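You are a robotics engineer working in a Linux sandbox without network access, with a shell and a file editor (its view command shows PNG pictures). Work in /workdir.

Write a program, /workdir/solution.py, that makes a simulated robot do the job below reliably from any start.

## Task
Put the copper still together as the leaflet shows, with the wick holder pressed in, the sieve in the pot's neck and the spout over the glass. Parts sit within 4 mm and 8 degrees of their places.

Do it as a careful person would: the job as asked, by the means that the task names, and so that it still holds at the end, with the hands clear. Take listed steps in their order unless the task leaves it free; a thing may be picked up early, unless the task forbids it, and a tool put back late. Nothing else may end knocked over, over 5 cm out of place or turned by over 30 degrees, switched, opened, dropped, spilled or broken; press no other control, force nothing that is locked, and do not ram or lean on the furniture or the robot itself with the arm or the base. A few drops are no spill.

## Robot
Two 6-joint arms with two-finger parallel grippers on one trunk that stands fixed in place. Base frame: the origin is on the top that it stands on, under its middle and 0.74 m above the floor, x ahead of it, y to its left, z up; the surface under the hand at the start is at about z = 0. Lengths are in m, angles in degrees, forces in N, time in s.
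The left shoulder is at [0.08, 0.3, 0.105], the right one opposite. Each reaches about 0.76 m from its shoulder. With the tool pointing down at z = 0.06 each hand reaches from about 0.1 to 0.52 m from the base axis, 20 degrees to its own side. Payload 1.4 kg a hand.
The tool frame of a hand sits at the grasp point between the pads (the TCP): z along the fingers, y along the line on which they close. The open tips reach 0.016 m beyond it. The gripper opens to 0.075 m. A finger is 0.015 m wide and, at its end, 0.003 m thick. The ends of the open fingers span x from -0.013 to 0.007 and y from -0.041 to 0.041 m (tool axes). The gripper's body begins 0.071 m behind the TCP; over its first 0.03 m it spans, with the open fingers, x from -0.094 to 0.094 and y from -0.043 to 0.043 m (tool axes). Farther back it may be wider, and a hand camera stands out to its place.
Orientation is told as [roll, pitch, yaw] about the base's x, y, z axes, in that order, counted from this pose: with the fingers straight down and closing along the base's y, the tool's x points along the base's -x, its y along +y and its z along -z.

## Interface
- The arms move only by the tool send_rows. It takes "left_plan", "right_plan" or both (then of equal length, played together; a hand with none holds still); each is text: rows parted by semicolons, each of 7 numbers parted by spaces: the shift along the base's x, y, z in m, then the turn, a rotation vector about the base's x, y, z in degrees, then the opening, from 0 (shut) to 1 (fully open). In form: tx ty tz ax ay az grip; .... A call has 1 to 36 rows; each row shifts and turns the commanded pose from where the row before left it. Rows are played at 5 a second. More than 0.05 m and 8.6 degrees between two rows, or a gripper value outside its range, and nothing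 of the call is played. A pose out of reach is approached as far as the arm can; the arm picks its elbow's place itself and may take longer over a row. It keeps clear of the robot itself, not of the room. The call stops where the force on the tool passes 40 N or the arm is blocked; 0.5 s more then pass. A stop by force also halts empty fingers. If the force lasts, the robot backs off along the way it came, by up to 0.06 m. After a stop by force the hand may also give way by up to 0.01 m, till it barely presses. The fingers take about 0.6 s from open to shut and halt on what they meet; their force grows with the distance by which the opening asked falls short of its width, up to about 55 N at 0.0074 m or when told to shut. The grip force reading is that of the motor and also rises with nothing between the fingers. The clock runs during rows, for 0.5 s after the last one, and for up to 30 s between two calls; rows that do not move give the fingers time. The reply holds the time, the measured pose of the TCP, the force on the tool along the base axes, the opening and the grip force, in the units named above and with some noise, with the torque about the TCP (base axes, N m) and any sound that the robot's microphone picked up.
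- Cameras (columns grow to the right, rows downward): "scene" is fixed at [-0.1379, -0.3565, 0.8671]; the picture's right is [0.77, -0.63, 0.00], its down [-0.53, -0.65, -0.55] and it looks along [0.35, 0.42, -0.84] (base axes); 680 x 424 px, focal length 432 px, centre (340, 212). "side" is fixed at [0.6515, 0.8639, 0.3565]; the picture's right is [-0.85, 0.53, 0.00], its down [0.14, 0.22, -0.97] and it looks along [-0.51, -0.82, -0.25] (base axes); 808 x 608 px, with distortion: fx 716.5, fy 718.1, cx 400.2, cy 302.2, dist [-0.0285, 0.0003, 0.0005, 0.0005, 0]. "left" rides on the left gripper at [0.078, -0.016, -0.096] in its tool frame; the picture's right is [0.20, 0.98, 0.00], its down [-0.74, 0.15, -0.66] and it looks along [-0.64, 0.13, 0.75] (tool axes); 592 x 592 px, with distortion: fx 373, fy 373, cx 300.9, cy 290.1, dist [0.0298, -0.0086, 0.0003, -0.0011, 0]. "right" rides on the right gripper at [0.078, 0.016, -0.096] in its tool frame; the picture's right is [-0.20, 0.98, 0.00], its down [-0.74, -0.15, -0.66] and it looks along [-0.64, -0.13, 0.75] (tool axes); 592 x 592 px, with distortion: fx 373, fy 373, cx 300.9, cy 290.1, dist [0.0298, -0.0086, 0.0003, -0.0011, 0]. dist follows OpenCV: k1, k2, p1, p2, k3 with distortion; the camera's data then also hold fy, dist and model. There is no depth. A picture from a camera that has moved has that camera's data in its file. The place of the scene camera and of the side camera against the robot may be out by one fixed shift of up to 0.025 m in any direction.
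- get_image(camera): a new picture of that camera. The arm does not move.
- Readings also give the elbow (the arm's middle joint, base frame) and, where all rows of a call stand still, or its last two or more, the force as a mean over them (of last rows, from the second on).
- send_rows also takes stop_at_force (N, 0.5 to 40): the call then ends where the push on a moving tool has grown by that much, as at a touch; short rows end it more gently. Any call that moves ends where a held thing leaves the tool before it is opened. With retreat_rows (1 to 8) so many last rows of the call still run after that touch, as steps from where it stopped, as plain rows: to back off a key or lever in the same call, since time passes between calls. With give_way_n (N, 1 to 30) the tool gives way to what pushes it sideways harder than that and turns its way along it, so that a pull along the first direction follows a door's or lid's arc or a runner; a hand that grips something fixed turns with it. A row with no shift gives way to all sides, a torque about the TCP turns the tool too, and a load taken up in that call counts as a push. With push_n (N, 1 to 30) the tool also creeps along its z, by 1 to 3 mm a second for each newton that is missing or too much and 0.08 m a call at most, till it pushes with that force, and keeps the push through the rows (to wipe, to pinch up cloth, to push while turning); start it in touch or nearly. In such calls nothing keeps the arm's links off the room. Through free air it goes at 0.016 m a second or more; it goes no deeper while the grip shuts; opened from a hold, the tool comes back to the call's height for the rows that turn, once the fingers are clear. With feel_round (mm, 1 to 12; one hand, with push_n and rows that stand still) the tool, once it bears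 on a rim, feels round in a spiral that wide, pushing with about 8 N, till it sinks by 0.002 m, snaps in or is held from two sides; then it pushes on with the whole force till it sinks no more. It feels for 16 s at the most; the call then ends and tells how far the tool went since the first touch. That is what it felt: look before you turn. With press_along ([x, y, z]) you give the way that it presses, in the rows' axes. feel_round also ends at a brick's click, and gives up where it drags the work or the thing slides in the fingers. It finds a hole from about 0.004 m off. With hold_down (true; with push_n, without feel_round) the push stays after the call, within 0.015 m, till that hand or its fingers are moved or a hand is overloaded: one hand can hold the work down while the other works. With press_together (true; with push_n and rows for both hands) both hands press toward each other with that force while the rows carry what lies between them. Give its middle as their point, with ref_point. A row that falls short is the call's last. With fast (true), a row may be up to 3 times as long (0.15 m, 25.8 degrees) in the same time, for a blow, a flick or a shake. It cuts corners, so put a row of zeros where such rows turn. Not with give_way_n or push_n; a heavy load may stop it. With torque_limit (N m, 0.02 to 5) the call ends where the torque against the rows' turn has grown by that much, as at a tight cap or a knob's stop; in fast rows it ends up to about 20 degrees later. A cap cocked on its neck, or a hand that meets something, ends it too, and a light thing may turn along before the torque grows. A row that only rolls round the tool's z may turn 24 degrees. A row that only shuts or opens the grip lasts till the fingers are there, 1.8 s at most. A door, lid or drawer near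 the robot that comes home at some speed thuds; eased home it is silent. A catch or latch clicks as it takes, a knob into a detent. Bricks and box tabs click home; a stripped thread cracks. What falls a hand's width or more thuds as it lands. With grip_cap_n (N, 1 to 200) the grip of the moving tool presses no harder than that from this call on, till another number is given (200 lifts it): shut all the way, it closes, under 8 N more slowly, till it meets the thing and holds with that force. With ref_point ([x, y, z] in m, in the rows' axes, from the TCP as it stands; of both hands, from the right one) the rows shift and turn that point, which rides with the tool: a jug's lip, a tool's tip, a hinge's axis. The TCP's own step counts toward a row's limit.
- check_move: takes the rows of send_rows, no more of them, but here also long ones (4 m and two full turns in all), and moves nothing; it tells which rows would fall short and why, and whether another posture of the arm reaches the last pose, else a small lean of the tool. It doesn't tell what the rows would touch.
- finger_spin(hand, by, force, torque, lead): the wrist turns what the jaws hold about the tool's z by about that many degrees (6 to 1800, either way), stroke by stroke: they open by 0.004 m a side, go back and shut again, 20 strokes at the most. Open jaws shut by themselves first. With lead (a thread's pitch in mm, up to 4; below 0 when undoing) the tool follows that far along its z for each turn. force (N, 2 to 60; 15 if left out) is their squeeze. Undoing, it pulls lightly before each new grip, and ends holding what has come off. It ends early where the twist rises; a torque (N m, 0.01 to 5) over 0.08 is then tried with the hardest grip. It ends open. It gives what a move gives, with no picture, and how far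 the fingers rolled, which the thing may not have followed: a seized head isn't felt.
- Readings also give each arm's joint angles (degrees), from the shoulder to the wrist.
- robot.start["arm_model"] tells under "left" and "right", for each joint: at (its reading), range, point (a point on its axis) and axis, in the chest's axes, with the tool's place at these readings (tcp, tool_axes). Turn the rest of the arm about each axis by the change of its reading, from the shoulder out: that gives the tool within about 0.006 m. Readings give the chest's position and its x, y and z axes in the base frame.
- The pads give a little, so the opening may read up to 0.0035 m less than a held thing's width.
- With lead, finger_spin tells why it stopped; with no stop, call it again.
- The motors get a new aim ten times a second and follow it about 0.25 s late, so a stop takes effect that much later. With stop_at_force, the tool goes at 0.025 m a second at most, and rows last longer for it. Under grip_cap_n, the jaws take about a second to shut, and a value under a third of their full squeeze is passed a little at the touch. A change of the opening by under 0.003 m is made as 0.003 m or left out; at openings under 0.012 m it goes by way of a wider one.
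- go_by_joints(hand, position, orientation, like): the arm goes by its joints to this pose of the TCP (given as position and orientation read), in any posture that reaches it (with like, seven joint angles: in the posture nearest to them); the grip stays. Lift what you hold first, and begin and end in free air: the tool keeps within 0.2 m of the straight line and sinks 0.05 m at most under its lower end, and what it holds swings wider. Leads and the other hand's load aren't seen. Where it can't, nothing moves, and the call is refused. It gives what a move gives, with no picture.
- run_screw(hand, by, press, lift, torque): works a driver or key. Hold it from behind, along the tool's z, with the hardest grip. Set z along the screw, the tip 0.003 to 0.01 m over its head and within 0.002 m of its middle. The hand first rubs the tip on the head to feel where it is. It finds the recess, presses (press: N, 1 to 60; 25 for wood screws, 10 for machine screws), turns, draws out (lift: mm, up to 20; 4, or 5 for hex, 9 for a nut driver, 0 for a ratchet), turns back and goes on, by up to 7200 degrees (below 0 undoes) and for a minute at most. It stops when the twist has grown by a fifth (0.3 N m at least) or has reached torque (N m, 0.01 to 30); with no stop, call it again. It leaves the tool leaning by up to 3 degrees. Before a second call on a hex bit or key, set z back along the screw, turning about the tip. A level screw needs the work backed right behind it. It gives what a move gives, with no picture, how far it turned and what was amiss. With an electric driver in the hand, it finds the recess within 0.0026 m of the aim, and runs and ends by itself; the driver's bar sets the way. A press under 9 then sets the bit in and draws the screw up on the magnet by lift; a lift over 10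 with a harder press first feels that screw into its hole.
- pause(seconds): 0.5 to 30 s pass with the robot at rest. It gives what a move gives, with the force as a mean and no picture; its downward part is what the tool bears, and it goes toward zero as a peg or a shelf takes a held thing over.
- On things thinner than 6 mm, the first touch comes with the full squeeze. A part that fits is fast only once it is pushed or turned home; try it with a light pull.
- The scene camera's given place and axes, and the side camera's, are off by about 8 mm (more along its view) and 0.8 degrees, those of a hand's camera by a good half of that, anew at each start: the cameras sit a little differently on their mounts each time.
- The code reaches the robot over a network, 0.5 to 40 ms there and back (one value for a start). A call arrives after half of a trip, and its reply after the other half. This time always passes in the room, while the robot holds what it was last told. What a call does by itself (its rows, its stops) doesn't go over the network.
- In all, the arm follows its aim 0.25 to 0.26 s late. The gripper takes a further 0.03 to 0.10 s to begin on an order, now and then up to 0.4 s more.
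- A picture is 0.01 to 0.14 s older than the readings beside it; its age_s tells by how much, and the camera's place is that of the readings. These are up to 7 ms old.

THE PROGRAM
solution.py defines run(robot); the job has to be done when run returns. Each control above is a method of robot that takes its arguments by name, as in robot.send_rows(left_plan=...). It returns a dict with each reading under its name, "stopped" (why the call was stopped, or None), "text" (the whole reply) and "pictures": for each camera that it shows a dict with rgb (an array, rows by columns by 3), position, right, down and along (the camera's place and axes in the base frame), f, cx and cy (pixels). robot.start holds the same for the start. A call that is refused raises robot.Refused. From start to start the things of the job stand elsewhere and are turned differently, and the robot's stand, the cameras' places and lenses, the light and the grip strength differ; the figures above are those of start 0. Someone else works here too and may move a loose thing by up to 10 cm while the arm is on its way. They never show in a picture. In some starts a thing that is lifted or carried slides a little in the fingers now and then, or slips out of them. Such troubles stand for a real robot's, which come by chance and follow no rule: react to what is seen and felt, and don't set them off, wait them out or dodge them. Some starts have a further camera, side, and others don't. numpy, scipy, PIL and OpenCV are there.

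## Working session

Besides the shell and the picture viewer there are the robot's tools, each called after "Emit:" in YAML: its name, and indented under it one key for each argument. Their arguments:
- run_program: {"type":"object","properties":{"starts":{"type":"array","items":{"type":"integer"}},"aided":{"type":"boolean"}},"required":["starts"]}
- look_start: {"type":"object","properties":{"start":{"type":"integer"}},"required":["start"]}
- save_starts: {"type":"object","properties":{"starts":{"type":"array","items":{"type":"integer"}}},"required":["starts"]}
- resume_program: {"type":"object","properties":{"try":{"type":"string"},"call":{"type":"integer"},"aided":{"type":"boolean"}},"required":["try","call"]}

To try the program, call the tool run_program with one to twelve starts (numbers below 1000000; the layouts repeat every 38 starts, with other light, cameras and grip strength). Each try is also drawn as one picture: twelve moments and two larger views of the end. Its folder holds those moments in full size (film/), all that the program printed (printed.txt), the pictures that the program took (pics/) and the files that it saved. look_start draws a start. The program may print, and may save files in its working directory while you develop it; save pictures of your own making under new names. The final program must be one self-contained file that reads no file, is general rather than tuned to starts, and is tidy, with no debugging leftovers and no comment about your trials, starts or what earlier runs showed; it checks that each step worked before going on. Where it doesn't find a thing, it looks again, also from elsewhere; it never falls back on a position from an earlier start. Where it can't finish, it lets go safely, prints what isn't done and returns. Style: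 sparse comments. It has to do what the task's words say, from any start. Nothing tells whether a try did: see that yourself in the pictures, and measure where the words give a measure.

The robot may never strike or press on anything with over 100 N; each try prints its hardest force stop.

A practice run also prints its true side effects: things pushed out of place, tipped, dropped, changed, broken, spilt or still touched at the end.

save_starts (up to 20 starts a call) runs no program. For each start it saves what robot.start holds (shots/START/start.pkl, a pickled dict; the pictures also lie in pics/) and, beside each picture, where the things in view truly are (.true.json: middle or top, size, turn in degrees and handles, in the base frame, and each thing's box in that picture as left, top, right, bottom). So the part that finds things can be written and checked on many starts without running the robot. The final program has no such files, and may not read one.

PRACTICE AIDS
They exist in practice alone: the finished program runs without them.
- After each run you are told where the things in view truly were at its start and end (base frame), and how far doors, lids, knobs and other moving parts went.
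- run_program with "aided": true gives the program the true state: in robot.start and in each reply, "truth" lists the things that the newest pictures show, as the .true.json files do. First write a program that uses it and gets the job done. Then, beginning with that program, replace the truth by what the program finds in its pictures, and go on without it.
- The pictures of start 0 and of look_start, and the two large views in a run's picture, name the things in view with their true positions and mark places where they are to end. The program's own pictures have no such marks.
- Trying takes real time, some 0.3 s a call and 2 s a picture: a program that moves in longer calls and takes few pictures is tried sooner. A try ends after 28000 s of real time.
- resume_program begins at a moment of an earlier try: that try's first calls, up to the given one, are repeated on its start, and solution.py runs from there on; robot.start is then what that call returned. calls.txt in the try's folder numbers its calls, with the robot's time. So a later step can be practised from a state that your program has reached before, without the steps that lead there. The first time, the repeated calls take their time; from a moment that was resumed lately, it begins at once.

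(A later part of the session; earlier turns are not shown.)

```bash
cd /workdir; cat src/a_*.py src/b_*.py src/c_*.py
```

```text
"""Puts the copper still together with two arms and their hand cameras."""
import base64
import zlib
from collections import namedtuple
from functools import cache, cached_property

import cv2
import numpy as np
from scipy.sparse.csgraph import dijkstra
from scipy.spatial import ConvexHull, cKDTree
from scipy.spatial.transform import Rotation

MM, DEG = 1e-3, np.pi / 180
UP = np.array([0.0, 0.0, 1.0])
FAR = 0.05


class Trouble(Exception):
    """A step did not go as planned."""


# ---------------------------------------------------------------- poses

def dot(a, b):
    return (a * b).sum(-1)


def norm(v):
    return np.linalg.norm(v, axis=-1)


def unit(v):
    v = np.asarray(v, float)
    return v / np.maximum(norm(v), 1e-12)[..., None]


def pose(R=None, p=(0, 0, 0)):
    p = np.asarray(p, float)
    R = np.eye(3) if R is None else np.asarray(R, float)
    T = np.zeros(np.broadcast_shapes(R.shape[:-2], p.shape[:-1]) + (4, 4))
    T[..., :3, :3], T[..., :3, 3], T[..., 3, 3] = R, p, 1
    return T


def shift(p):
    return pose(None, p)


def spin(axis, angle):
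    """Turns about the x, y or z axis (0, 1, 2)."""
    c, s, i, j = np.cos(angle), np.sin(angle), (axis + 1) % 3, (axis + 2) % 3
    T = np.zeros(np.shape(angle) + (4, 4)) + np.eye(4)
    T[..., i, i], T[..., i, j], T[..., j, i], T[..., j, j] = c, -s, s, c
    return T


def inv(T):
    R = T[..., :3, :3].swapaxes(-1, -2)
    return pose(R, -(R @ T[..., :3, 3:])[..., 0])


def apply(T, points):
    return np.asarray(points) @ T[..., :3, :3].swapaxes(-1, -2) + (T[..., None, :3, 3] if T.ndim > 2 else T[:3, 3])


def nudge(T, step):
    """T shifted by step[:3] and turned about its origin by step[3:], both in the outer axes."""
    return pose(Rotation.from_rotvec(step[..., 3:]).as_matrix() @ T[..., :3, :3], T[..., :3, 3] + step[..., :3])


def offset(A, B):
    """The step that nudges A to B."""
    turn = Rotation.from_matrix(B[..., :3, :3] @ A[..., :3, :3].swapaxes(-1, -2)).as_rotvec()
    return np.concatenate([B[..., :3, 3] - A[..., :3, 3], turn], -1)


def small(step):
    return nudge(np.eye(4), np.asarray(step, float))


def tilt(T):
    return np.arccos(np.clip(T[..., 2, 2], -1, 1))


# ---------------------------------------------------------------- kinematics

SIDE = {'left': 1.0, 'right': -1.0}
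DOWN = np.diag([-1.0, 1.0, -1.0])
UPPER, FORE, FORE_BEND, WRIST, TOOL_Z, TOOL_X = 0.264, 0.25224, 13.76 * DEG, 0.074, 0.1663, 0.044
LIMITS = DEG * np.array([[-145, -80, 42, -88, -80, -118], [145, 110, 165, 88, 80, 118]])
FULL = 0.075


def foot(hand):
    return np.array([0.06, 0.3 * SIDE[hand], 0.105])


def links(q):
    """Frames of the upper arm, forearm, wrist and tool, from the arm's foot."""
    q = np.moveaxis(np.asarray(q, float), -1, 0)
    upper = spin(2, q[0]) @ shift([0.02, 0, 0]) @ spin(1, q[1])
    fore = upper @ shift([0, 0, UPPER]) @ spin(1, q[2])
    wrist = fore @ shift([-FORE * np.sin(FORE_BEND), 0, FORE * np.cos(FORE_BEND)]) @ spin(1, q[3])
    tool = wrist @ shift([0, 0, WRIST]) @ spin(0, -q[4]) @ spin(2, q[5]) @ shift([TOOL_X, 0, TOOL_Z])
    return upper, fore, wrist, tool


def joints(T):
    """Joint angles for tool poses given from the arm's foot; out of reach, the elbow is straight."""
    x, z = T[..., :3, 0], T[..., :3, 2]
    knuckle = T[..., :3, 3] - TOOL_Z * z - TOOL_X * x
    q0 = np.arctan2(knuckle[..., 1], knuckle[..., 0])
    out = np.stack([np.cos(q0), np.sin(q0), 0 * q0], -1)
    across = np.cross(UP, out)
    pitch = np.arctan2(dot(z, out), z[..., 2]) % (2 * np.pi)
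    r, h = dot(knuckle, out) - 0.02 - WRIST * np.sin(pitch), knuckle[..., 2] - WRIST * np.cos(pitch)
    bend = np.arccos(np.clip((r * r + h * h - UPPER ** 2 - FORE ** 2) / (2 * UPPER * FORE), -1, 1))
    q1 = np.arctan2(r, h) - np.arctan2(FORE * np.sin(bend), UPPER + FORE * np.cos(bend))
    x0 = out * np.cos(pitch)[..., None] - UP * np.sin(pitch)[..., None]
    return np.stack([q0, q1, bend + FORE_BEND, pitch - q1 - bend - FORE_BEND,
                     np.arcsin(np.clip(dot(z, across), -1, 1)), np.arctan2(dot(x, np.cross(z, x0)), dot(x, x0))], -1)


def room(q):
    """How far the joints are from their limits and the wrist from the base axis, as an angle."""
    elbow, pitch = q[..., 1] + q[..., 2], q[..., 1:4].sum(-1)
    out = 0.02 + UPPER * np.sin(q[..., 1]) + FORE * np.sin(elbow - FORE_BEND) + WRIST * np.sin(pitch)
    return np.minimum(np.minimum(q - LIMITS[0], LIMITS[1] - q).min(-1), 4 * (out - 0.06))


def read_pose(reply, hand):
    R = Rotation.from_euler('xyz', reply[hand + '_orientation'], degrees=True).as_matrix() @ DOWN
    return pose(R, reply[hand + '_position'])


def mount(hand):
    s = SIDE[hand]
    u, _, vt = np.linalg.svd([[0.2031 * s, -0.7389, -0.6425], [0.9792, 0.1533 * s, 0.1333 * s], [0, -0.6562, 0.7546]])
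    return pose(u @ vt, [0.078, -0.016 * s, -0.096])
from a_kin import *


# ---------------------------------------------------------------- solids

def spread(counts):
    """For runs of the given lengths: the run of each element and the fraction along it."""
    counts = np.maximum(np.ceil(counts), 1).astype(int)
    run = np.repeat(np.arange(len(counts)), counts)
    return run, (np.arange(len(run)) - (np.cumsum(counts) - counts)[run] + 0.5) / counts[run]


def bezier(points, count):
    a, b, c, d = np.array(points, float)
    t = np.linspace(0, 1, count)[:, None]
    return (1 - t) ** 3 * a + 3 * t * (1 - t) ** 2 * b + 3 * t * t * (1 - t) * c + t ** 3 * d


class Lathe:
    """A turned solid about z. Profile rows: radius, height (mm) and the label of the faces from there on."""

    def __init__(self, profile, at=(0, 0, 0), notch=0.0):
        self.rz = np.array([p[:2] for p in profile], float) * MM
        self.at, self.notch, self.labels = np.array(at, float) * MM, notch * MM, []
        for p in profile[:-1]:
            self.labels.append(p[2] if len(p) > 2 else self.labels[-1])
        self.step = np.diff(self.rz, axis=0)
        self.normal = unit(self.step[:, ::-1] * [1, -1])
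        middle = (self.rz[:, 1].min() + self.rz[:, 1].max()) / 2
        self.centre, self.radius = self.at + middle * UP, norm(self.rz - [0, middle]).max()

    def kept(self, x, y):
        return (x < 0) | (abs(y) >= self.notch)

    def place(self, rz, turn):
        return np.c_[rz[:, 0] * np.cos(turn), rz[:, 0] * np.sin(turn), rz[:, 1]]

    def hit(self, eye, rays):
        o = eye - self.at
        (r0, z0), (dr, dz) = self.rz[:-1].T, self.step.T
        flat = abs(dz) < 1e-7
        slope = dr / np.where(flat, 1, dz)
        aa, ab = dot(rays[:, :2], rays[:, :2])[:, None], (rays[:, :2] @ o[:2])[:, None]
        rise = rays[:, 2:] + 1e-12
        a, b = r0 + slope * (o[2] - z0), slope * rise
        A, B = aa - b * b, ab - a * b
        disc = B * B - A * (o[:2] @ o[:2] - a * a)
        t = (-B - np.sign(dz) * np.sqrt(np.maximum(disc, 0))) / (A + 1e-18)
        u = np.where(disc > 0, (o[2] + t * rise - z0) / np.where(flat, 1, dz), -1)
        t[:, flat] = (z0[flat] - o[2]) / rise
        r2 = o[:2] @ o[:2] + t[:, flat] * (2 * ab + t[:, flat] * aa)
        u[:, flat] = (np.sqrt(np.maximum(r2, 0)) - r0[flat]) / dr[flat]
        ok = (u >= 0) & (u <= 1) & (t > 0)
        if self.notch:
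            ok &= self.kept(o[0] + t * rays[:, :1], o[1] + t * rays[:, 1:2])
        t[~ok] = np.inf
        return t.min(1), t.argmin(1)

    def edges(self, eye, spacing):
        """Points on the creases and the outline, their directions and the outward normals there."""
        o = eye - self.at
        far, bearing = np.hypot(o[0], o[1]), np.arctan2(o[1], o[0])
        (r, z), n, before = self.rz[:-1].T, self.normal, np.roll(self.normal, 1, 0)
        i, u = spread(2 * np.pi * r / spacing)
        turn = 2 * np.pi * u
        view = np.c_[far * np.cos(turn - bearing) - r[i], o[2] - z[i]]
        front, front_before = dot(view, n[i]) > 0, dot(view, before[i]) > 0
        crease = (dot(n, before) < 0.8) | (np.array(self.labels) != np.roll(self.labels, 1))
        ok = (r[i] > 0) & ((front != front_before) | (front & crease[i]))
        i, turn = i[ok], turn[ok]
        c = (r - n[:, 1] * (o[2] - z) / (n[:, 0] + 1e-12)) / (far + 1e-12)
        j, u = spread(norm(self.step) / spacing)
        j, u = j[abs(c[j]) < 1], u[abs(c[j]) < 1]
        side = bearing + np.r_[np.arccos(c[j]), -np.arccos(c[j])]
        j, u = np.tile(j, 2), np.tile(u, 2)
        points = self.place(np.r_[self.rz[i], self.rz[j] + u[:, None] * self.step[j]], np.r_[turn, side])
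        along = np.r_[np.c_[-np.sin(turn), np.cos(turn), 0 * turn], unit(self.place(self.step[j], side))]
        out = self.place(np.r_[unit(n + before)[i], n[j]], np.r_[turn, side])
        ok = self.kept(points[:, 0], points[:, 1])
        return points[ok] + self.at, along[ok], out[ok]

    @cached_property
    def field(self):
        cell, corner = 0.5 * MM, np.array([0, self.rz[:, 1].min() - FAR])
        solid = np.zeros(((self.rz.max(0) + FAR - corner) / cell + 2).astype(int)[::-1], np.uint8)
        cv2.fillPoly(solid, [np.rint((self.rz - corner) / cell).astype(np.int32)], 1)
        inside, outside = (cv2.distanceTransform(m, cv2.DIST_L2, cv2.DIST_MASK_PRECISE) for m in (solid, 1 - solid))
        return cell, corner[1], (outside - inside) * cell

    def distance(self, points):
        cell, low, field = self.field
        x, y, z = (points - self.at).T
        row = np.clip((z - low) / cell + 0.5, 0, len(field) - 1).astype(int)
        return field[row, np.minimum(np.hypot(x, y) / cell + 0.5, field.shape[1] - 1).astype(int)]

    def balls(self, spacing):
        j, u = spread(norm(self.step) / spacing)
        rz = self.rz[j] + (u - u[np.searchsorted(j, j)])[:, None] * self.step[j]
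        i, u = spread(2 * np.pi * rz[:, 0] / spacing)
        return np.c_[self.place(rz[i], 2 * np.pi * u) + self.at, 0 * u]


class Tube:
    """A round tube along a path (mm)."""

    def __init__(self, path, thickness, label):
        self.path, self.bore, self.labels = np.array(path, float) * MM, thickness * MM / 2, [label]
        self.beads = self.middle(0.4 * self.bore)
        self.tree = cKDTree(self.beads)
        self.centre = (self.path.min(0) + self.path.max(0)) / 2
        self.radius = norm(self.path - self.centre).max() + self.bore

    def middle(self, spacing):
        length = np.r_[0, np.cumsum(norm(np.diff(self.path, axis=0)))]
        s = np.linspace(0, length[-1], int(length[-1] / spacing) + 2)
        return np.stack([np.interp(s, length, a) for a in self.path.T], 1)

    def hit(self, eye, rays):
        c = self.beads - eye
        mid = rays @ c.T
        i, j = np.nonzero(mid > np.sqrt(np.maximum(dot(c, c) - self.bore ** 2, 0)))
        t = np.full(len(rays), np.inf)
        np.minimum.at(t, i, mid[i, j] - np.sqrt(np.maximum(mid[i, j] ** 2 - dot(c, c)[j] + self.bore ** 2, 0)))
        return t, np.zeros(len(t), int)

    def edges(self, eye, spacing):
        mid = self.middle(spacing)
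        along = unit(np.gradient(mid, axis=0))
        view = eye - mid - along * dot(eye - mid, along)[:, None]
        lean = np.minimum(self.bore / norm(view), 1)[:, None]
        side = np.cross(along, unit(view)) * np.sqrt(1 - lean ** 2)
        out = np.r_[unit(view) * lean + side, unit(view) * lean - side]
        return np.r_[mid, mid] + self.bore * out, np.r_[along, along], out

    def distance(self, points):
        return self.tree.query(points, distance_upper_bound=2 * FAR)[0] - self.bore

    def balls(self, spacing):
        mid = self.middle(spacing)
        return np.c_[mid, np.full(len(mid), self.bore)]


class Hull:
    """The convex hull of some corners (mm)."""

    def __init__(self, corners, label):
        self.corners, self.labels = np.array(corners, float) * MM, [label]
        hull = ConvexHull(self.corners)
        self.planes = np.unique(hull.equations.round(9), axis=0)
        n = hull.equations[:, :3]
        sides = np.array([(*np.delete(hull.simplices[f], k), f, g) for f in range(len(n))
                          for k, g in enumerate(hull.neighbors[f]) if f < g and n[f] @ n[g] < 0.9999])
        self.ends, self.faces = sides[:, :2], n[sides[:, 2:]]
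        self.centre = (self.corners.min(0) + self.corners.max(0)) / 2
        self.radius = norm(self.corners - self.centre).max()

    def hit(self, eye, rays):
        rate = rays @ self.planes[:, :3].T + 1e-15
        t = -(self.planes[:, :3] @ eye + self.planes[:, 3]) / rate
        near, far = np.where(rate < 0, t, -np.inf).max(1), np.where(rate > 0, t, np.inf).min(1)
        return np.where((near < far) & (near > 0), near, np.inf), np.zeros(len(t), int)

    def edges(self, eye, spacing):
        a, b = self.corners[self.ends.T]
        front = dot(self.faces, (eye - a)[:, None]) > 0
        shown = (front[:, 0] != front[:, 1]) | (front[:, 0] & (dot(self.faces[:, 0], self.faces[:, 1]) < 0.8))
        i, u = spread(norm(b - a) / spacing)
        i, u = i[shown[i]], u[shown[i]]
        return a[i] + (b - a)[i] * u[:, None], unit(b - a)[i], unit(self.faces.sum(1))[i]

    def distance(self, points):
        return (self.planes[:, :3] @ points.T + self.planes[:, 3:]).max(0)

    def balls(self, spacing):
        return np.c_[self.corners, np.zeros(len(self.corners))]


def box(xs, ys, zs, label=''):
    return Hull([(x, y, z) for x in xs for y in ys for z in zs], label)


class Shape:
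    """Some solids that make one body."""

    def __init__(self, *solids):
        self.solids = solids
        points = np.concatenate([s.balls(5 * MM) for s in solids])
        self.low, self.high = (points[:, :3] - points[:, 3:]).min(0), (points[:, :3] + points[:, 3:]).max(0)
        self.centre = (self.low + self.high) / 2
        self.radius = (norm(points[:, :3] - self.centre) + points[:, 3]).max() + MM

    @cached_property
    def balls(self):
        spacing = 4 * MM + self.radius / 7
        balls = np.concatenate([s.balls(spacing) for s in self.solids])
        balls = balls[np.argsort(-norm(balls[:, :3] - self.centre))]
        return balls[np.unique(np.rint(balls[:, :3] / spacing), axis=0, return_index=True)[1]]

    @cached_property
    def classes(self):
        return [np.array([LABELS.index(label) for label in s.labels]) for s in self.solids]

    def cast(self, T, eye, rays):
        """Distance to the first face that each ray meets, and the class of that face."""
        eye, rays = apply(inv(T), eye), rays @ T[:3, :3]
        best, kind = np.full(len(rays), np.inf), np.zeros(len(rays), int)
        for solid, classes in zip(self.solids, self.classes):
            c = solid.centre - eye
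            mid = rays @ c
            near = np.flatnonzero((c @ c - mid * mid < solid.radius ** 2) & (mid > -solid.radius))
            if len(near):
                t, face = solid.hit(eye, rays[near])
                nearer = t < best[near]
                best[near[nearer]], kind[near[nearer]] = t[nearer], classes[face[nearer]]
        return best, kind

    def distance(self, points):
        return np.min([s.distance(points) for s in self.solids], 0)
from b_geom import *


# ---------------------------------------------------------------- the kit (mm)

def ring(inner, outer, low, high, bevel, label, **more):
    return Lathe([(inner, low, label), (outer, low), (outer, high), (inner + bevel, high), (inner, high - bevel),
                  (inner, low)], **more)


def post(radius, low, high, label, x=0):
    return Lathe([(0, low, label), (radius, low), (radius, high), (0, high)], at=(x, 0, 0))


def helix():
    turn = np.linspace(270, 1440, 80) * DEG
    return np.r_[bezier([(0, 0, 33.5), (-16.8, -3.4, 36.5), (-15.7, -23.9, 38.3), (0, -21.9, 40)], 14)[:-1],
                 np.c_[21.9 * np.cos(turn), 21.9 * np.sin(turn), 29.14 + 2.305 * turn],
                 bezier([(21.9, 0, 87.1), (23.7, 13.9, 88.5), (3.3, 17.3, 91), (0, 0, 91.8)], 14)[1:]]


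def finger():
    tip = [(x, y, z) for x, z, thick in ((-5, 15.5, 2.3), (6.1, 15.5, 2.3), (6.4, 12.9, 2.8)) for y in (0, thick)]
    mid = [(-27.9, 0, -16.6), (7.9, 0, -16.6), (-27.9, 6.6, -16.6), (8.5, 6.6, -16.6)]
    top = [(x, y, -58) for x in (-55.8, 10.7) for y in (0, 21.9)]
    root = [(x, y, -71) for x in (-100, 10.7) for y in (0, 21.9)]
    return Shape(Hull(tip + mid, 'hand'), Hull(mid + top, 'hand'), Hull(top + root, 'hand'))


LEGS = [(43 * np.cos(a * DEG), 43 * np.sin(a * DEG), 0) for a in (90, 210, 330)]
SHAPES = {
    'board': Shape(
        box((-64.4, 230), (-64.6, 64.6), (0, 19.6), 'board'),
        ring(24.6, 28.1, 19.6, 26.5, 1.1, 'board ring'),
        ring(20.7, 24.1, 19.6, 24.5, 1.1, 'board ring', at=(196, 0, 0)),
        *(ring(4.3, 8, 19.6, 31.6, 1.1, 'board socket', at=at) for at in LEGS),
        ring(36.5, 41.2, 70, 83.6, 1.5, 'board rim', at=(130, 0, 0), notch=8),
        Lathe([(0, 19.6, 'board stand'), (35.9, 19.6), (25.3, 25.1), (25.3, 57), (32, 64.9), (41.2, 64.9), (41.2, 70),
               (0, 70)], at=(130, 0, 0))),
    'strip': Shape(
        box((-100.2, 100.2), (-22.2, 22.2), (0, 19.6), 'strip'),
        *(post(r, 19.6, 19.65, 'strip', x) for r, x in ((7.2, -70), (5.7, -5), (3.1, 70)))),
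    'rack': Shape(
        box((-20.1, 150.1), (-18.1, 18.1), (0, 7.4), 'rack'),
        post(13, 7.4, 104, 'rack'), post(13, 7.4, 21.6, 'rack', 130)),
    'leaflet': Shape(
        Hull([(x, y, z) for x in (-210.4, 210.4) for y, z in ((-96.7, 4.5), (50.4, 259.7), (53, 258.3), (-94, 0))],
             'leaflet')),
    'burner': Shape(Lathe(
        [(0, 0, 'burner'), (23, 0), (23.9, 1), (23.9, 18.8, 'burner top'), (12.1, 30), (8.1, 30), (7.3, 29.2),
         (7.3, 18.4), (0, 18.4)])),
    'wick': Shape(Lathe(
        [(0, 0, 'wick plug'), (5.5, 0), (6.6, 1.1), (6.6, 10.4, 'wick'), (11, 10.4), (11, 21.7),
         (3.3, 21.7, 'wick tip'), (3.3, 28), (0, 28)])),
    'trivet': Shape(
        ring(37.7, 47.9, 58.1, 67.9, 1.5, 'trivet'),
        *(Lathe([(0, 0, 'trivet leg'), (2.6, 0), (3.6, 1), (3.6, 58.1), (0, 58.1)], at=at) for at in LEGS)),
    'pot': Shape(Lathe(
        [(0, 0, 'pot'), (34.6, 0), (35.6, 1), (35.6, 7.7), (43.2, 7.7), (47, 16), (49.2, 24), (50, 32), (48.9, 40),
         (46.3, 48), (41.6, 56), (33.8, 63), (24, 70, 'pot neck'), (24, 89.7), (21.9, 89.7), (20.7, 88.5, 'pot inside'),
         (20.7, 71), (17, 71), (17, 70), (40, 40), (33, 5), (0, 5)])),
    'sieve': Shape(Lathe(
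        [(0, 0, 'sieve'), (19.8, 0), (19.8, 2.5), (2.6, 2.5, 'sieve knob'), (2.6, 20), (6.1, 22.8), (6.1, 35),
         (5, 36.8), (0, 36.8)])),
    'column': Shape(Lathe(
        [(17, 0, 'column foot'), (19.3, 0), (20.1, 0.8), (20.1, 11.6, 'column'), (23.9, 11.6), (23.9, 29.5),
         (24.1, 29.5), (24.1, 36.8), (23.9, 36.8), (23.9, 56.5), (22, 56.5), (20.7, 55.2, 'column inside'), (20.7, 15.6),
         (17, 15.6), (17, 0)])),
    'dome': Shape(Lathe(
        [(0, 0, 'dome foot'), (19, 0), (19.9, 0.9), (19.9, 11.8), (23.8, 11.8, 'dome'), (27.2, 18), (29, 24), (29.4, 30),
         (28.1, 37), (24.3, 44), (17.4, 50), (11.6, 56), (9.5, 60.2, 'dome neck'), (9.5, 74), (7.4, 74), (5.5, 72.1),
         (5.5, 60), (0, 60)])),
    'glass': Shape(Lathe(
        [(0, 0, 'glass'), (19.3, 0), (20.1, 40), (17, 40, 'glass inside'), (17, 6), (0, 6)])),
    'pail': Shape(
        Lathe([(0, 0, 'pail'), (34.5, 0), (35.5, 1), (35.5, 85.3), (37.5, 86.9), (37.5, 89.7), (33.6, 89.7, 'pail inside'),
               (33.6, 2.5), (12, 2.5), (12, 33), (9.8, 33), (5.7, 22), (5.7, 2.5), (0, 2.5)]),
        Tube([(34, 0, 11.5), (54.4, 0, 9.3), (59.9, 0, 4)], 6.2, 'pail spout')),
    'coil': Shape(
        Lathe([(0, 0, 'coil stem'), (4, 0), (5, 1), (5, 33.3), (0, 33.3)]),
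        Tube(helix(), 6.85, 'coil'),
        Lathe([(0, 90.8, 'coil cup'), (4.7, 90.8), (9, 99.3), (9, 116.3), (10.7, 122), (8.9, 122), (5.5, 117.7),
               (5.5, 105), (0, 105)])),
    'pipe': Shape(
        Lathe([(0, 81.2, 'pipe end'), (4, 81.2), (5, 82.2), (5, 93.2), (10.3, 93.2), (10.3, 95.5), (6.1, 98.7, 'pipe well'),
               (6.1, 132.7), (3.7, 132.7), (2.8, 131.8), (2.8, 112), (0, 112)]),
        Lathe([(0, 0, 'pipe end'), (4, 0), (5, 1), (5, 11.8), (10.3, 11.8), (10.3, 14.1), (6.1, 17.3), (0, 17.3)],
              at=(130, 0, 0)),
        Tube(bezier([(0, 0, 98.8), (38.4, 0, 133.7), (139.4, 0, 127.8), (130, 0, 20.3)], 40), 9.6, 'pipe')),
    'thermometer': Shape(Lathe(
        [(0, 0, 'thermometer stem'), (2, 0), (2.5, 0.5), (2.5, 19, 'thermometer'), (14.9, 19), (14.9, 30.4),
         (14.1, 30.4, 'thermometer dial'), (0, 30.4)])),
}
FIXTURES, PARTS = list(SHAPES)[:4], list(SHAPES)[4:]
FINGER, PALM = finger(), Shape(box((-100, 12), (-43, 43), (-95, -68), 'hand'))
LABELS = ['', 'hand', *dict.fromkeys(label for shape in SHAPES.values() for s in shape.solids for label in s.labels)]
OWNER = np.array([list(SHAPES).index(label.split()[0]) if k > 1 else -1 for k, label in enumerate(LABELS)])
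```

```bash
cd /workdir; cat src/d_*.py src/e_*.py
```

```text
from c_models import *


# ---------------------------------------------------------------- the robot's body

def balls_of(*rows):
    return np.array([ball for row in rows for ball in row], float) * MM


LINK_BALLS = [
    balls_of([(0, 0, z, 36) for z in (70, 115, 160, 205)], [(0, 0, 264, 48)]),
    balls_of([(-35, 0, 15, 42), (-60, 0, 55, 36), (-60, 0, 245, 42)], [(-60, 0, z, 32) for z in (95, 130, 165, 200)]),
    balls_of([(0, 0, 40, 38), (-48, 0, 74, 44), (0, 0, 74, 38)]),
    balls_of([(-44, 0, -115, 33), (-44, 0, -148, 33)],
             [(x, y, -83, 19) for x in (-84, -58, -32, -6) for y in (-30, 0, 30)])]
CAMERA_BALLS = balls_of([(0, -8, -130, 12), (25, -11, -125, 10), (50, -14, -119, 10), (86, -18, -107, 22)])
FINGER_BALLS = balls_of(*([(x, r, z, r) for x in xs] for z, r, xs in (
    (14, 2.3, (-3, 4)), (7, 2.5, (-9, -2, 5)), (0, 3, (-13, -4, 5)), (-8, 3.7, (-18, -7, 4)), (-17, 5, (-23, -10, 3)),
    (-29, 7.5, (-30, -14, 2)), (-44, 10.5, (-37, -18, 0)), (-61, 13, (-50, -33, -16, 0)))))
FOOT_BALLS = balls_of([(0, 0, -75, 45), (0, 0, -35, 45), (0, 0, 0, 62)])
MAST_BALLS = balls_of([(0, 0, 25, 60), (0, 0, 70, 50), (-60, 0, 780, 130)],
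                      [(-170 * t, 0, 100 + 500 * t, 28) for t in np.linspace(0, 1, 14)])
PLATE = Shape(box((-36, 36), (-100, 100), (0, 8)))
ARM_DOUBT = np.r_[[0.025] * 6, [4 * MM] * 3, [0.008] * 3, [6 * MM] * 3, [0.01] * 3, [0.6 * MM] * 3, [0.002] * 3]


class Arm:
    """An arm: its motor angles, and the errors of its joints, camera, foot and present posture."""

    def __init__(self, hand):
        self.hand, self.error = hand, np.zeros(24)
        self.q, self.gap, self.load = np.zeros(6), FULL, None

    def base(self, error):
        return shift(foot(self.hand)) @ small(error[..., 12:18])

    def frames(self, q=None, error=None):
        error = self.error if error is None else error
        *rest, tool = (self.base(error) @ T for T in links((self.q if q is None else q) + error[..., :6]))
        return *rest, tool @ small(error[..., 18:])

    def tool(self, q=None, error=None):
        return self.frames(q, error)[-1]

    def lens(self, error=None):
        return mount(self.hand) @ small((self.error if error is None else error)[..., 6:12])

    def solve(self, T):
        return joints(inv(self.base(self.error)) @ T @ inv(small(self.error[18:]))) - self.error[:6]

    def hand_balls(self, gap):
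        finger = FINGER_BALLS + [0, gap / 2, 0, 0]
        return np.r_[LINK_BALLS[3], CAMERA_BALLS * [1, SIDE[self.hand], 1, 1], finger, finger * [1, -1, 1, 1]]

    def balls(self, q, gap, extra=np.zeros((0, 4))):
        sets = [*LINK_BALLS[:3], np.r_[self.hand_balls(gap), extra]]
        points = np.concatenate([apply(T, b[:, :3]) for T, b in zip(self.frames(q), sets)], -2)
        return points, np.concatenate(sets)[:, 3]

    def height(self, q):
        points, radii = self.balls(q, self.gap)
        return (points[..., 2] - radii)[..., len(LINK_BALLS[0]):].min(-1)


# ---------------------------------------------------------------- the scene

def block(xs, ys, zs):
    return Shape(box(*(np.array(span) / MM for span in (xs, ys, zs))))


LEAFLET_ROOM = Shape(Hull([(x, y, z) for x in (-212, 212) for y, z in ((-100, 0), (50, 265), (100, 265), (100, 0))], ''),
                     box((-2000, 2000), (100, 400), (0, 1000)))
BESIDE_BOARD = [block((-1.5, -0.66), (-1, 1), (0, 0.35)), block((0.85, 1.5), (-1, 1), (0, 0.35))]
BEYOND_SHOULDERS = [block((-1, 1), (0.53, 1.5), (0, 0.3)), block((-1, 1), (-1.5, -0.53), (0, 0.3))]
AHEAD = Shape(Hull([(x, y, z) for y in (-900, 900) for x, z in ((390, 0), (540, 270), (900, 270), (900, 0))], ''),
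              box((590, 900), (-900, 900), (0, 1000)))


def separation(a, ra, b, rb):
    """The least gap between two sets of balls, for each row of the first."""
    square = dot(a, a)[..., None] + dot(b, b)[..., None, :] - 2 * a @ b.swapaxes(-1, -2)
    return (np.sqrt(np.maximum(square, 0)) - ra[:, None] - rb).min((-1, -2))


class World:
    """Where everything is thought to be. A held thing's pose is kept in the frame of the tool."""

    def __init__(self):
        self.arms = {hand: Arm(hand) for hand in SIDE}
        self.poses, self.proof, self.last_seen = {}, {}, {}
        sizes = {**dict.fromkeys(SIDE, 24), **dict.fromkeys(SHAPES, 6)}
        ends = np.cumsum(list(sizes.values()))
        self.slots = {key: np.arange(end - size, end) for (key, size), end in zip(sizes.items(), ends)}
        self.cov = np.diag(np.r_[ARM_DOUBT, ARM_DOUBT, np.ones(6 * len(SHAPES))] ** 2)

    def holder(self, name):
        return next((arm for arm in self.arms.values() if arm.load == name), None)

    def other(self, arm):
        return next(a for a in self.arms.values() if a is not arm)

    def where(self, name):
        arm = self.holder(name)
        return arm.tool() @ self.poses[name] if arm else self.poses[name]

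    def centre(self, name):
        return apply(self.where(name), SHAPES[name].centre)

    def put(self, name, T, doubt):
        slot = self.slots[name]
        self.poses[name], self.proof[name] = T, 0
        self.cov[slot], self.cov[:, slot] = 0, 0
        self.cov[slot, slot] = np.square(doubt)

    def forget(self, name):
        self.last_seen[name] = self.centre(name)
        del self.poses[name], self.proof[name]
        for arm in self.arms.values():
            arm.load = None if arm.load == name else arm.load

    def assume(self, name, T, doubt):
        """Takes it as a measurement that the thing stands at T."""
        slot = self.slots[name]
        gain = self.cov[:, slot] @ np.linalg.inv(self.cov[np.ix_(slot, slot)] + np.diag(np.square(doubt)))
        self.restore(self.state(), gain @ offset(self.poses[name], T))
        self.cov = self.cov - gain @ self.cov[slot]

    def cruise(self):
        """The height above which no loose or unknown thing can be in the way."""
        return 0.11 if {*FIXTURES, 'pipe'} <= set(self.poses) else 0.165

    def loosen(self, key, doubt):
        slot = self.slots[key][-len(doubt):]
        self.cov[slot, slot] += np.square(doubt)

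    def state(self):
        return {hand: arm.error for hand, arm in self.arms.items()}, dict(self.poses)

    def restore(self, state, step=None):
        """Goes back to an earlier state, changed by a step."""
        step = np.zeros(len(self.cov)) if step is None else step
        for hand, error in state[0].items():
            self.arms[hand].error = error + step[self.slots[hand]]
        self.poses = {name: nudge(T, step[self.slots[name]]) if step[self.slots[name]].any() else T
                      for name, T in state[1].items()}

    def move(self, arm, q, gap):
        """Takes new readings. What was known of the error of the old posture fades."""
        kept, slot = np.exp(-travel(q, arm.q) / 0.15), self.slots[arm.hand][18:]
        arm.q, arm.gap, arm.error = q, gap, arm.error * np.repeat([1, kept], [18, 6])
        self.cov[slot] *= kept
        self.cov[:, slot] *= kept
        self.loosen(arm.hand, ARM_DOUBT[18:] * np.sqrt(1 - kept ** 2))

    def obstacles(self, without):
        found = [(LEAFLET_ROOM if name == 'leaflet' else SHAPES[name], self.where(name))
                 for name in self.poses if name not in without]
        found += [(PLATE, shift(foot(hand) * [1, 1, 0])) for hand in SIDE]
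        if 'board' in self.poses:
            found += [(shape, self.poses['board']) for shape in BESIDE_BOARD]
        else:
            found += [(shape, np.eye(4)) for shape in BEYOND_SHOULDERS]
        return found if 'leaflet' in self.poses else found + [(AHEAD, np.eye(4))]

    def gaps(self, points, radii, without=(), table=True):
        """The distance of each ball from the table and the things on it."""
        flat, r = points.reshape(-1, 3), np.broadcast_to(radii, points.shape[:-1]).ravel()
        gap = np.minimum(flat[:, 2] - r + (0 if table else 1), FAR)
        for shape, T in self.obstacles(without):
            centre, half = apply(T, shape.centre), abs(T[:3, :3]) @ (shape.high - shape.low) / 2
            near = np.flatnonzero(abs(flat[:, 2] - centre[2]) < half[2] + r + gap)
            for k in (1, 0):
                near = near[abs(flat[near, k] - centre[k]) < half[k] + r[near] + gap[near]]
            if len(near):
                gap[near] = np.minimum(gap[near], shape.distance(apply(inv(T), flat[near])) - r[near])
        return gap.reshape(points.shape[:-1])

    def clearance(self, arm, q, gap, without=(), load=None, alone=False, tips=1.0):
        """How far the arm keeps from everything in each posture. A load is a name and its pose in the tool."""
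        extra = np.zeros((0, 4))
        if load:
            extra = SHAPES[load[0]].balls
            extra, without = np.c_[apply(load[1], extra[:, :3]), extra[:, 3]], (*without, load[0])
        points, radii = arm.balls(q, gap, extra)
        upper, hand = len(LINK_BALLS[0]), sum(map(len, LINK_BALLS[:3]))
        best = (self.gaps(points[:, upper:], radii[upper:], without) * np.where(radii[upper:] < 6 * MM, tips, 1)).min(1)
        other = self.other(arm)
        fixed = [MAST_BALLS, FOOT_BALLS + [*foot(other.hand), 0]]
        if not alone:
            fixed.append(np.column_stack(other.balls(other.q, other.gap))[:hand + 18])
            fixed.append([[*other.tool()[:3, 3], 0.05]])
        fixed, own = np.concatenate(fixed), FOOT_BALLS + [*foot(arm.hand), 0]
        some = np.flatnonzero((radii > 0.01) | (np.arange(len(radii)) % 5 == 0))
        far = some[some >= hand]
        body = np.minimum(separation(points[:, some], radii[some], fixed[:, :3], fixed[:, 3]),
                          separation(points[:, far], radii[far], own[:, :3], own[:, 3]))
        body = np.minimum(body, separation(points[:, far], radii[far], points[:, :upper], radii[:upper]))
        return np.minimum(best, body - 0.01)

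    def cast(self, eye, rays, without=()):
        """Distance and class of what each ray meets first."""
        best, kind = np.full(len(rays), np.inf), np.zeros(len(rays), int)
        bodies = [(SHAPES[name], self.where(name)) for name in self.poses if name not in without]
        for arm in self.arms.values():
            bodies += [(PALM, arm.tool()), *((FINGER, T) for T in fingers(arm.tool(), arm.gap))]
        for shape, T in bodies:
            c = apply(T, shape.centre) - eye
            mid = rays @ c
            near = np.flatnonzero((c @ c - mid * mid < shape.radius ** 2) & (mid > -shape.radius))
            if len(near):
                t, face = shape.cast(T, eye, rays[near])
                nearer = t < best[near]
                best[near[nearer]], kind[near[nearer]] = t[nearer], face[nearer]
        return best, kind

    def behind_robot(self, arm, eye, rays, reach):
        """Which rays meet the mast, a foot or the other arm within their reach."""
        other = self.other(arm)
        balls = np.r_[np.column_stack(other.balls(other.q, other.gap))[:sum(map(len, LINK_BALLS)) + 4], MAST_BALLS,
                      np.column_stack(arm.balls(arm.q, arm.gap))[:len(LINK_BALLS[0])],
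                      np.concatenate([FOOT_BALLS + [*foot(hand), 0] for hand in SIDE])]
        c = balls[:, :3] - eye
        mid = rays @ c.T
        return ((mid > 0) & (mid < reach[:, None]) & (dot(c, c) - mid * mid < (balls[:, 3] + 4 * MM) ** 2)).any(1)


def fingers(tool, gap):
    return [tool @ shift([0, s * gap / 2, 0]) @ np.diag([1.0, s, 1, 1]) for s in (1, -1)]


# ---------------------------------------------------------------- paths

LEVER = np.array([0.45, 0.45, 0.35, 0.25, 0.2, 0.12])


def travel(a, b):
    return norm((a - b) * LEVER)


def route(world, arm, goal, gap, rng):
    """Postures that lead to the goal with as wide a berth as can be had, or None."""
    load = (arm.load, world.poses[arm.load]) if arm.load else None
    ends = np.array([arm.q, goal])
    at_ends, room_at_ends, low_at_ends = world.clearance(arm, ends, gap, load=load), room(ends), arm.height(ends)
    leaning = tilt(arm.tool(ends) @ load[1]).max() + 35 * DEG if load else None

    def free(q, berth):
        away = travel(q[:, None], ends)
        ok = room(q) > min(room_at_ends.min() - 0.01, 0.03)
        ok &= arm.height(q) > np.minimum((low_at_ends - 5 * MM + 0.3 * away).min(1), cruise)
        ok &= world.clearance(arm, q, gap, load=load) > np.minimum((at_ends - 2 * MM + 0.15 * away).min(1), berth)
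        return ok & (tilt(arm.tool(q) @ load[1]) < leaning) if load else ok

    def passable(a, b, berth):
        return free(np.linspace(a, b, int(travel(a, b) / 0.01) + 2), berth).all()

    for berth, count in ((0.035, 60), (0.025, 150), (0.015, 250), (0.008, 300)):
        cruise = 0 if len(world.poses) == len(SHAPES) and (load or berth < 0.02) else world.cruise()
        if passable(*ends, berth):
            return [goal]
        near = ends[0] + np.clip(rng.uniform(-0.4, 1.4, (4 * count, 1)), 0, 1) * (ends[1] - ends[0])
        wander = near + rng.normal(0, 1, near.shape) * rng.uniform(0.05, 0.6, (len(near), 1)) - [0, 0.15, 0.1, 0, 0, 0]
        moved = rng.normal(0, 0.05, (len(near), 3)) + rng.uniform(0, 0.12, (len(near), 1)) * UP
        raised = arm.solve(shift(moved) @ arm.tool(near))
        nodes = np.clip(np.where(rng.random((len(near), 1)) < 0.5, wander, raised), LIMITS[0] + 0.06, LIMITS[1] - 0.06)
        nodes = np.r_[ends, nodes[free(nodes, berth + 5 * MM)][:count]]
        length = travel(nodes[:, None], nodes)
        cost, checked = length + 0.4 * length ** 2 + 0.08, set()
        for _ in range(2 * count):
            before = dijkstra(cost, indices=1, return_predecessors=True)[1]
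            if before[0] < 0:
                break
            path = [0]
            while path[-1] != 1:
                path.append(before[path[-1]])
            for i, j in zip(path, path[1:]):
                if (i, j) not in checked and not passable(nodes[i], nodes[j], berth):
                    cost[i, j] = cost[j, i] = 0
                    break
                checked.add((i, j))
            else:
                return list(nodes[path[1:]])
    return None


# ---------------------------------------------------------------- places to look from

def choose_view(world, arm, points, weights, span, rng, berth=0.03):
    """The posture from which the camera sees most of the weighted points at about this distance, and its worth."""
    count = 3000
    target = points[rng.choice(len(points), count, p=weights / weights.sum())]
    bearing = np.arctan2(*(target - foot(arm.hand))[:, 1::-1].T)
    turn, pitch, roll = (rng.normal(0, 1, (3, count)).T * [0.7, 0.45, 0.5] + [0, 0.45, 0]).T
    camera = spin(2, bearing + turn) @ spin(1, -pitch) @ pose(DOWN) @ spin(2, roll) @ arm.lens()
    sight = unit(np.c_[rng.uniform(-0.25, 0.25, count), rng.uniform(-0.5, -0.3, count), np.ones(count)])
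    sight = (camera[:, :3, :3] @ sight[..., None])[..., 0]
    camera[:, :3, 3] = target - sight * span * rng.uniform(0.75, 1.3, (count, 1))
    q = arm.solve(camera @ inv(arm.lens()))
    q = q[(room(q) > 0.06) & (sight[:, 2] < -0.1)][:900]
    q = q[arm.height(q) > world.cruise() + 5 * MM][:500]
    if not len(q):
        return 0, None
    cameras = arm.tool(q) @ arm.lens()
    shown = quality(cameras, points, span)
    price = 1 + travel(q, arm.q)
    order = np.argsort(-(shown @ weights) / price)[:200]
    load = (arm.load, world.poses[arm.load]) if arm.load else None
    order = order[world.clearance(arm, q[order], arm.gap, load=load) > berth][:12]
    best, now = (0, None), arm.q
    for k in order:
        some = np.flatnonzero(shown[k])
        arm.q = q[k]
        open_view = unhidden(world, arm, cameras[k, :3, 3], points[some])
        arm.q = now
        best = max(best, ((shown[k] * weights)[some] @ open_view / price[k], q[k]), key=lambda pair: pair[0])
    return best


def quality(cameras, points, span):
    """How well each camera shows each point, from 0 to 1, if nothing stands between."""
    v = apply(inv(cameras), points)
    inside = (abs(v[..., 0]) < 0.72 * v[..., 2]) & (v[..., 1] > -0.72 * v[..., 2]) & (v[..., 1] < -0.1 * v[..., 2])
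    return inside * np.clip(2 - norm(v) / span, 0, 1)


def unhidden(world, arm, eye, points):
    rays, reach = unit(points - eye), norm(points - eye)
    return (world.cast(eye, rays)[0] > reach - 3 * MM) & ~world.behind_robot(arm, eye, rays, reach)
from d_world import *


# ---------------------------------------------------------------- moving

REST = DEG * np.array([0, 10, 70, 60, 0, 0])
BAND, STILL = DEG * np.array([0.25, 0.55, 0.5, 0.5, 0.45, 0.4]), 0.08 * DEG


class Friction:
    """How far each joint's aim has to lead it: a sag, and a dead band in the sense of its travel."""

    def __init__(self):
        self.terms = np.c_[0 * BAND, BAND]
        self.cov = np.tile(np.diag([0.3 * DEG, 0.12 * DEG]) ** 2, (6, 1, 1))

    def lead(self, sense):
        return self.terms[:, 0] + self.terms[:, 1] * sense

    def reload(self, sag=None):
        """A load was taken up, or put down again."""
        self.cov[1:5, 0, 0] += (0.5 * DEG) ** 2
        if sag is not None:
            self.terms[:, 0] = sag

    def learn(self, lead, step, distance):
        self.cov += np.diag([0.5 * DEG, 0.06 * DEG]) ** 2 * (distance + 0.006)
        h = np.c_[np.ones(6), np.sign(step)]
        spread = (self.cov @ h[..., None])[..., 0]
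        gain = spread / (dot(spread, h) + (0.25 * DEG) ** 2)[:, None] * (abs(step) > STILL)[:, None]
        self.terms += gain * (lead - self.lead(np.sign(step)))[:, None]
        self.cov -= gain[:, :, None] * spread[:, None]


def ramp(start, end, pace):
    """Postures from start to end, one for each row, that speed up and slow down."""
    fine = links(np.linspace(start, end, 11))[-1]
    step = offset(fine[:-1], fine[1:])
    effort = 10 * max(norm(step[:, :3]).max() / 0.042, norm(step[:, 3:]).max() / (7.5 * DEG)) / pace
    rising = np.arange(int(np.ceil(effort + 1.34))) + 0.5
    speed = np.minimum(np.minimum(rising, rising[::-1]), 1.5)
    return start + np.cumsum(speed)[:, None] / speed.sum() * (end - start)


class Driver:
    """Sends rows to the robot and keeps the world's arms up to date."""

    def __init__(self, robot, world):
        self.robot, self.world, self.rng = robot, world, np.random.default_rng(0)
        self.aim = {hand: read_pose(robot.start, hand) for hand in SIDE}
        self.opening = dict.fromkeys(SIDE, 1.0)
        self.friction = {hand: Friction() for hand in SIDE}
        self.read(robot.start)

    def read(self, reply):
        self.reply = reply
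        for hand, arm in self.world.arms.items():
            self.world.move(arm, joints(shift(-foot(hand)) @ read_pose(reply, hand)), reply[hand + '_finger_gap'])

    def aimed(self, arm):
        return joints(shift(-foot(arm.hand)) @ self.aim[arm.hand])

    def play(self, arm, postures, gap=None, **options):
        """Plays one row for each posture. Returns why the arm stopped, or None."""
        hand = arm.hand
        if gap is not None:
            self.opening[hand] = float(np.clip(gap / FULL, 0, 1))
        aims = np.r_[[self.aim[hand]], shift(foot(hand)) @ links(np.array(postures))[-1]]
        steps = offset(aims[:-1], aims[1:]) / [1, 1, 1, DEG, DEG, DEG]
        for first in range(0, len(steps), 36):
            rows = [' '.join(f'{v:.6f}' for v in (*step, self.opening[hand])) for step in steps[first:first + 36]]
            reply = self.robot.send_rows(**{hand + '_plan': ';'.join(rows)}, **options)
            self.read(reply)
            stopped = reply['stopped'] or ('out of reach' if 'out of reach' in reply['text'] else None)
            if stopped:
                self.aim[hand] = read_pose(reply, hand)
                return stopped
        self.aim[hand] = aims[-1]
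        return None

    def glide(self, arm, postures, pace=1.0, gap=None, free=True):
        """Takes the joints through the postures, allowing for their friction, and learns about it if nothing is touched."""
        friction, origin = self.friction[arm.hand], arm.q
        rows, start, lead = [], origin, self.aimed(arm) - origin
        for end in postures:
            step = end - start
            lead = np.where(abs(step) > STILL, friction.lead(np.sign(step)), lead)
            rows += list(np.clip(ramp(start, end, pace) + lead, *LIMITS))
            start = end
        stopped = self.play(arm, rows, gap)
        if stopped:
            raise Trouble(f'the {arm.hand} arm was stopped: {stopped}')
        if free:
            friction.learn(rows[-1] - arm.q, step, travel(arm.q, origin))

    def go(self, arm, goal, gap=None):
        path = route(self.world, arm, goal, max(arm.gap, gap or 0), self.rng)
        if path is None:
            raise Trouble(f'no free way for the {arm.hand} arm')
        self.glide(arm, path, 0.6 if arm.load else 0.9, gap)

    def reach(self, arm, T, pace=0.3, gap=None, free=True):
        """Moves the tool in a straight line."""
        step = offset(arm.tool(), T)
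        postures = arm.solve(nudge(arm.tool(), np.linspace(0, 1, int(norm(step[:3]) / 0.05) + 2)[1:, None] * step))
        if room(postures).min() < -DEG:
            raise Trouble(f"the place is out of the {arm.hand} arm's reach")
        self.glide(arm, postures, pace, gap, free)

    def settle(self, arm, T, points, tolerance):
        """Brings these points of the tool close to where T has them."""
        for k in range(7):
            self.reach(arm, T, 0.12)
            if norm((apply(arm.tool(), points) - apply(T, points)) * [1, 1, 0.6]).max() < tolerance * (1 + k / 8):
                return

    def grip(self, arm, gap, **options):
        stopped = self.play(arm, [self.aimed(arm)] * 3, gap, **options)
        if stopped:
            raise Trouble(f'the {arm.hand} hand was stopped: {stopped}')
```

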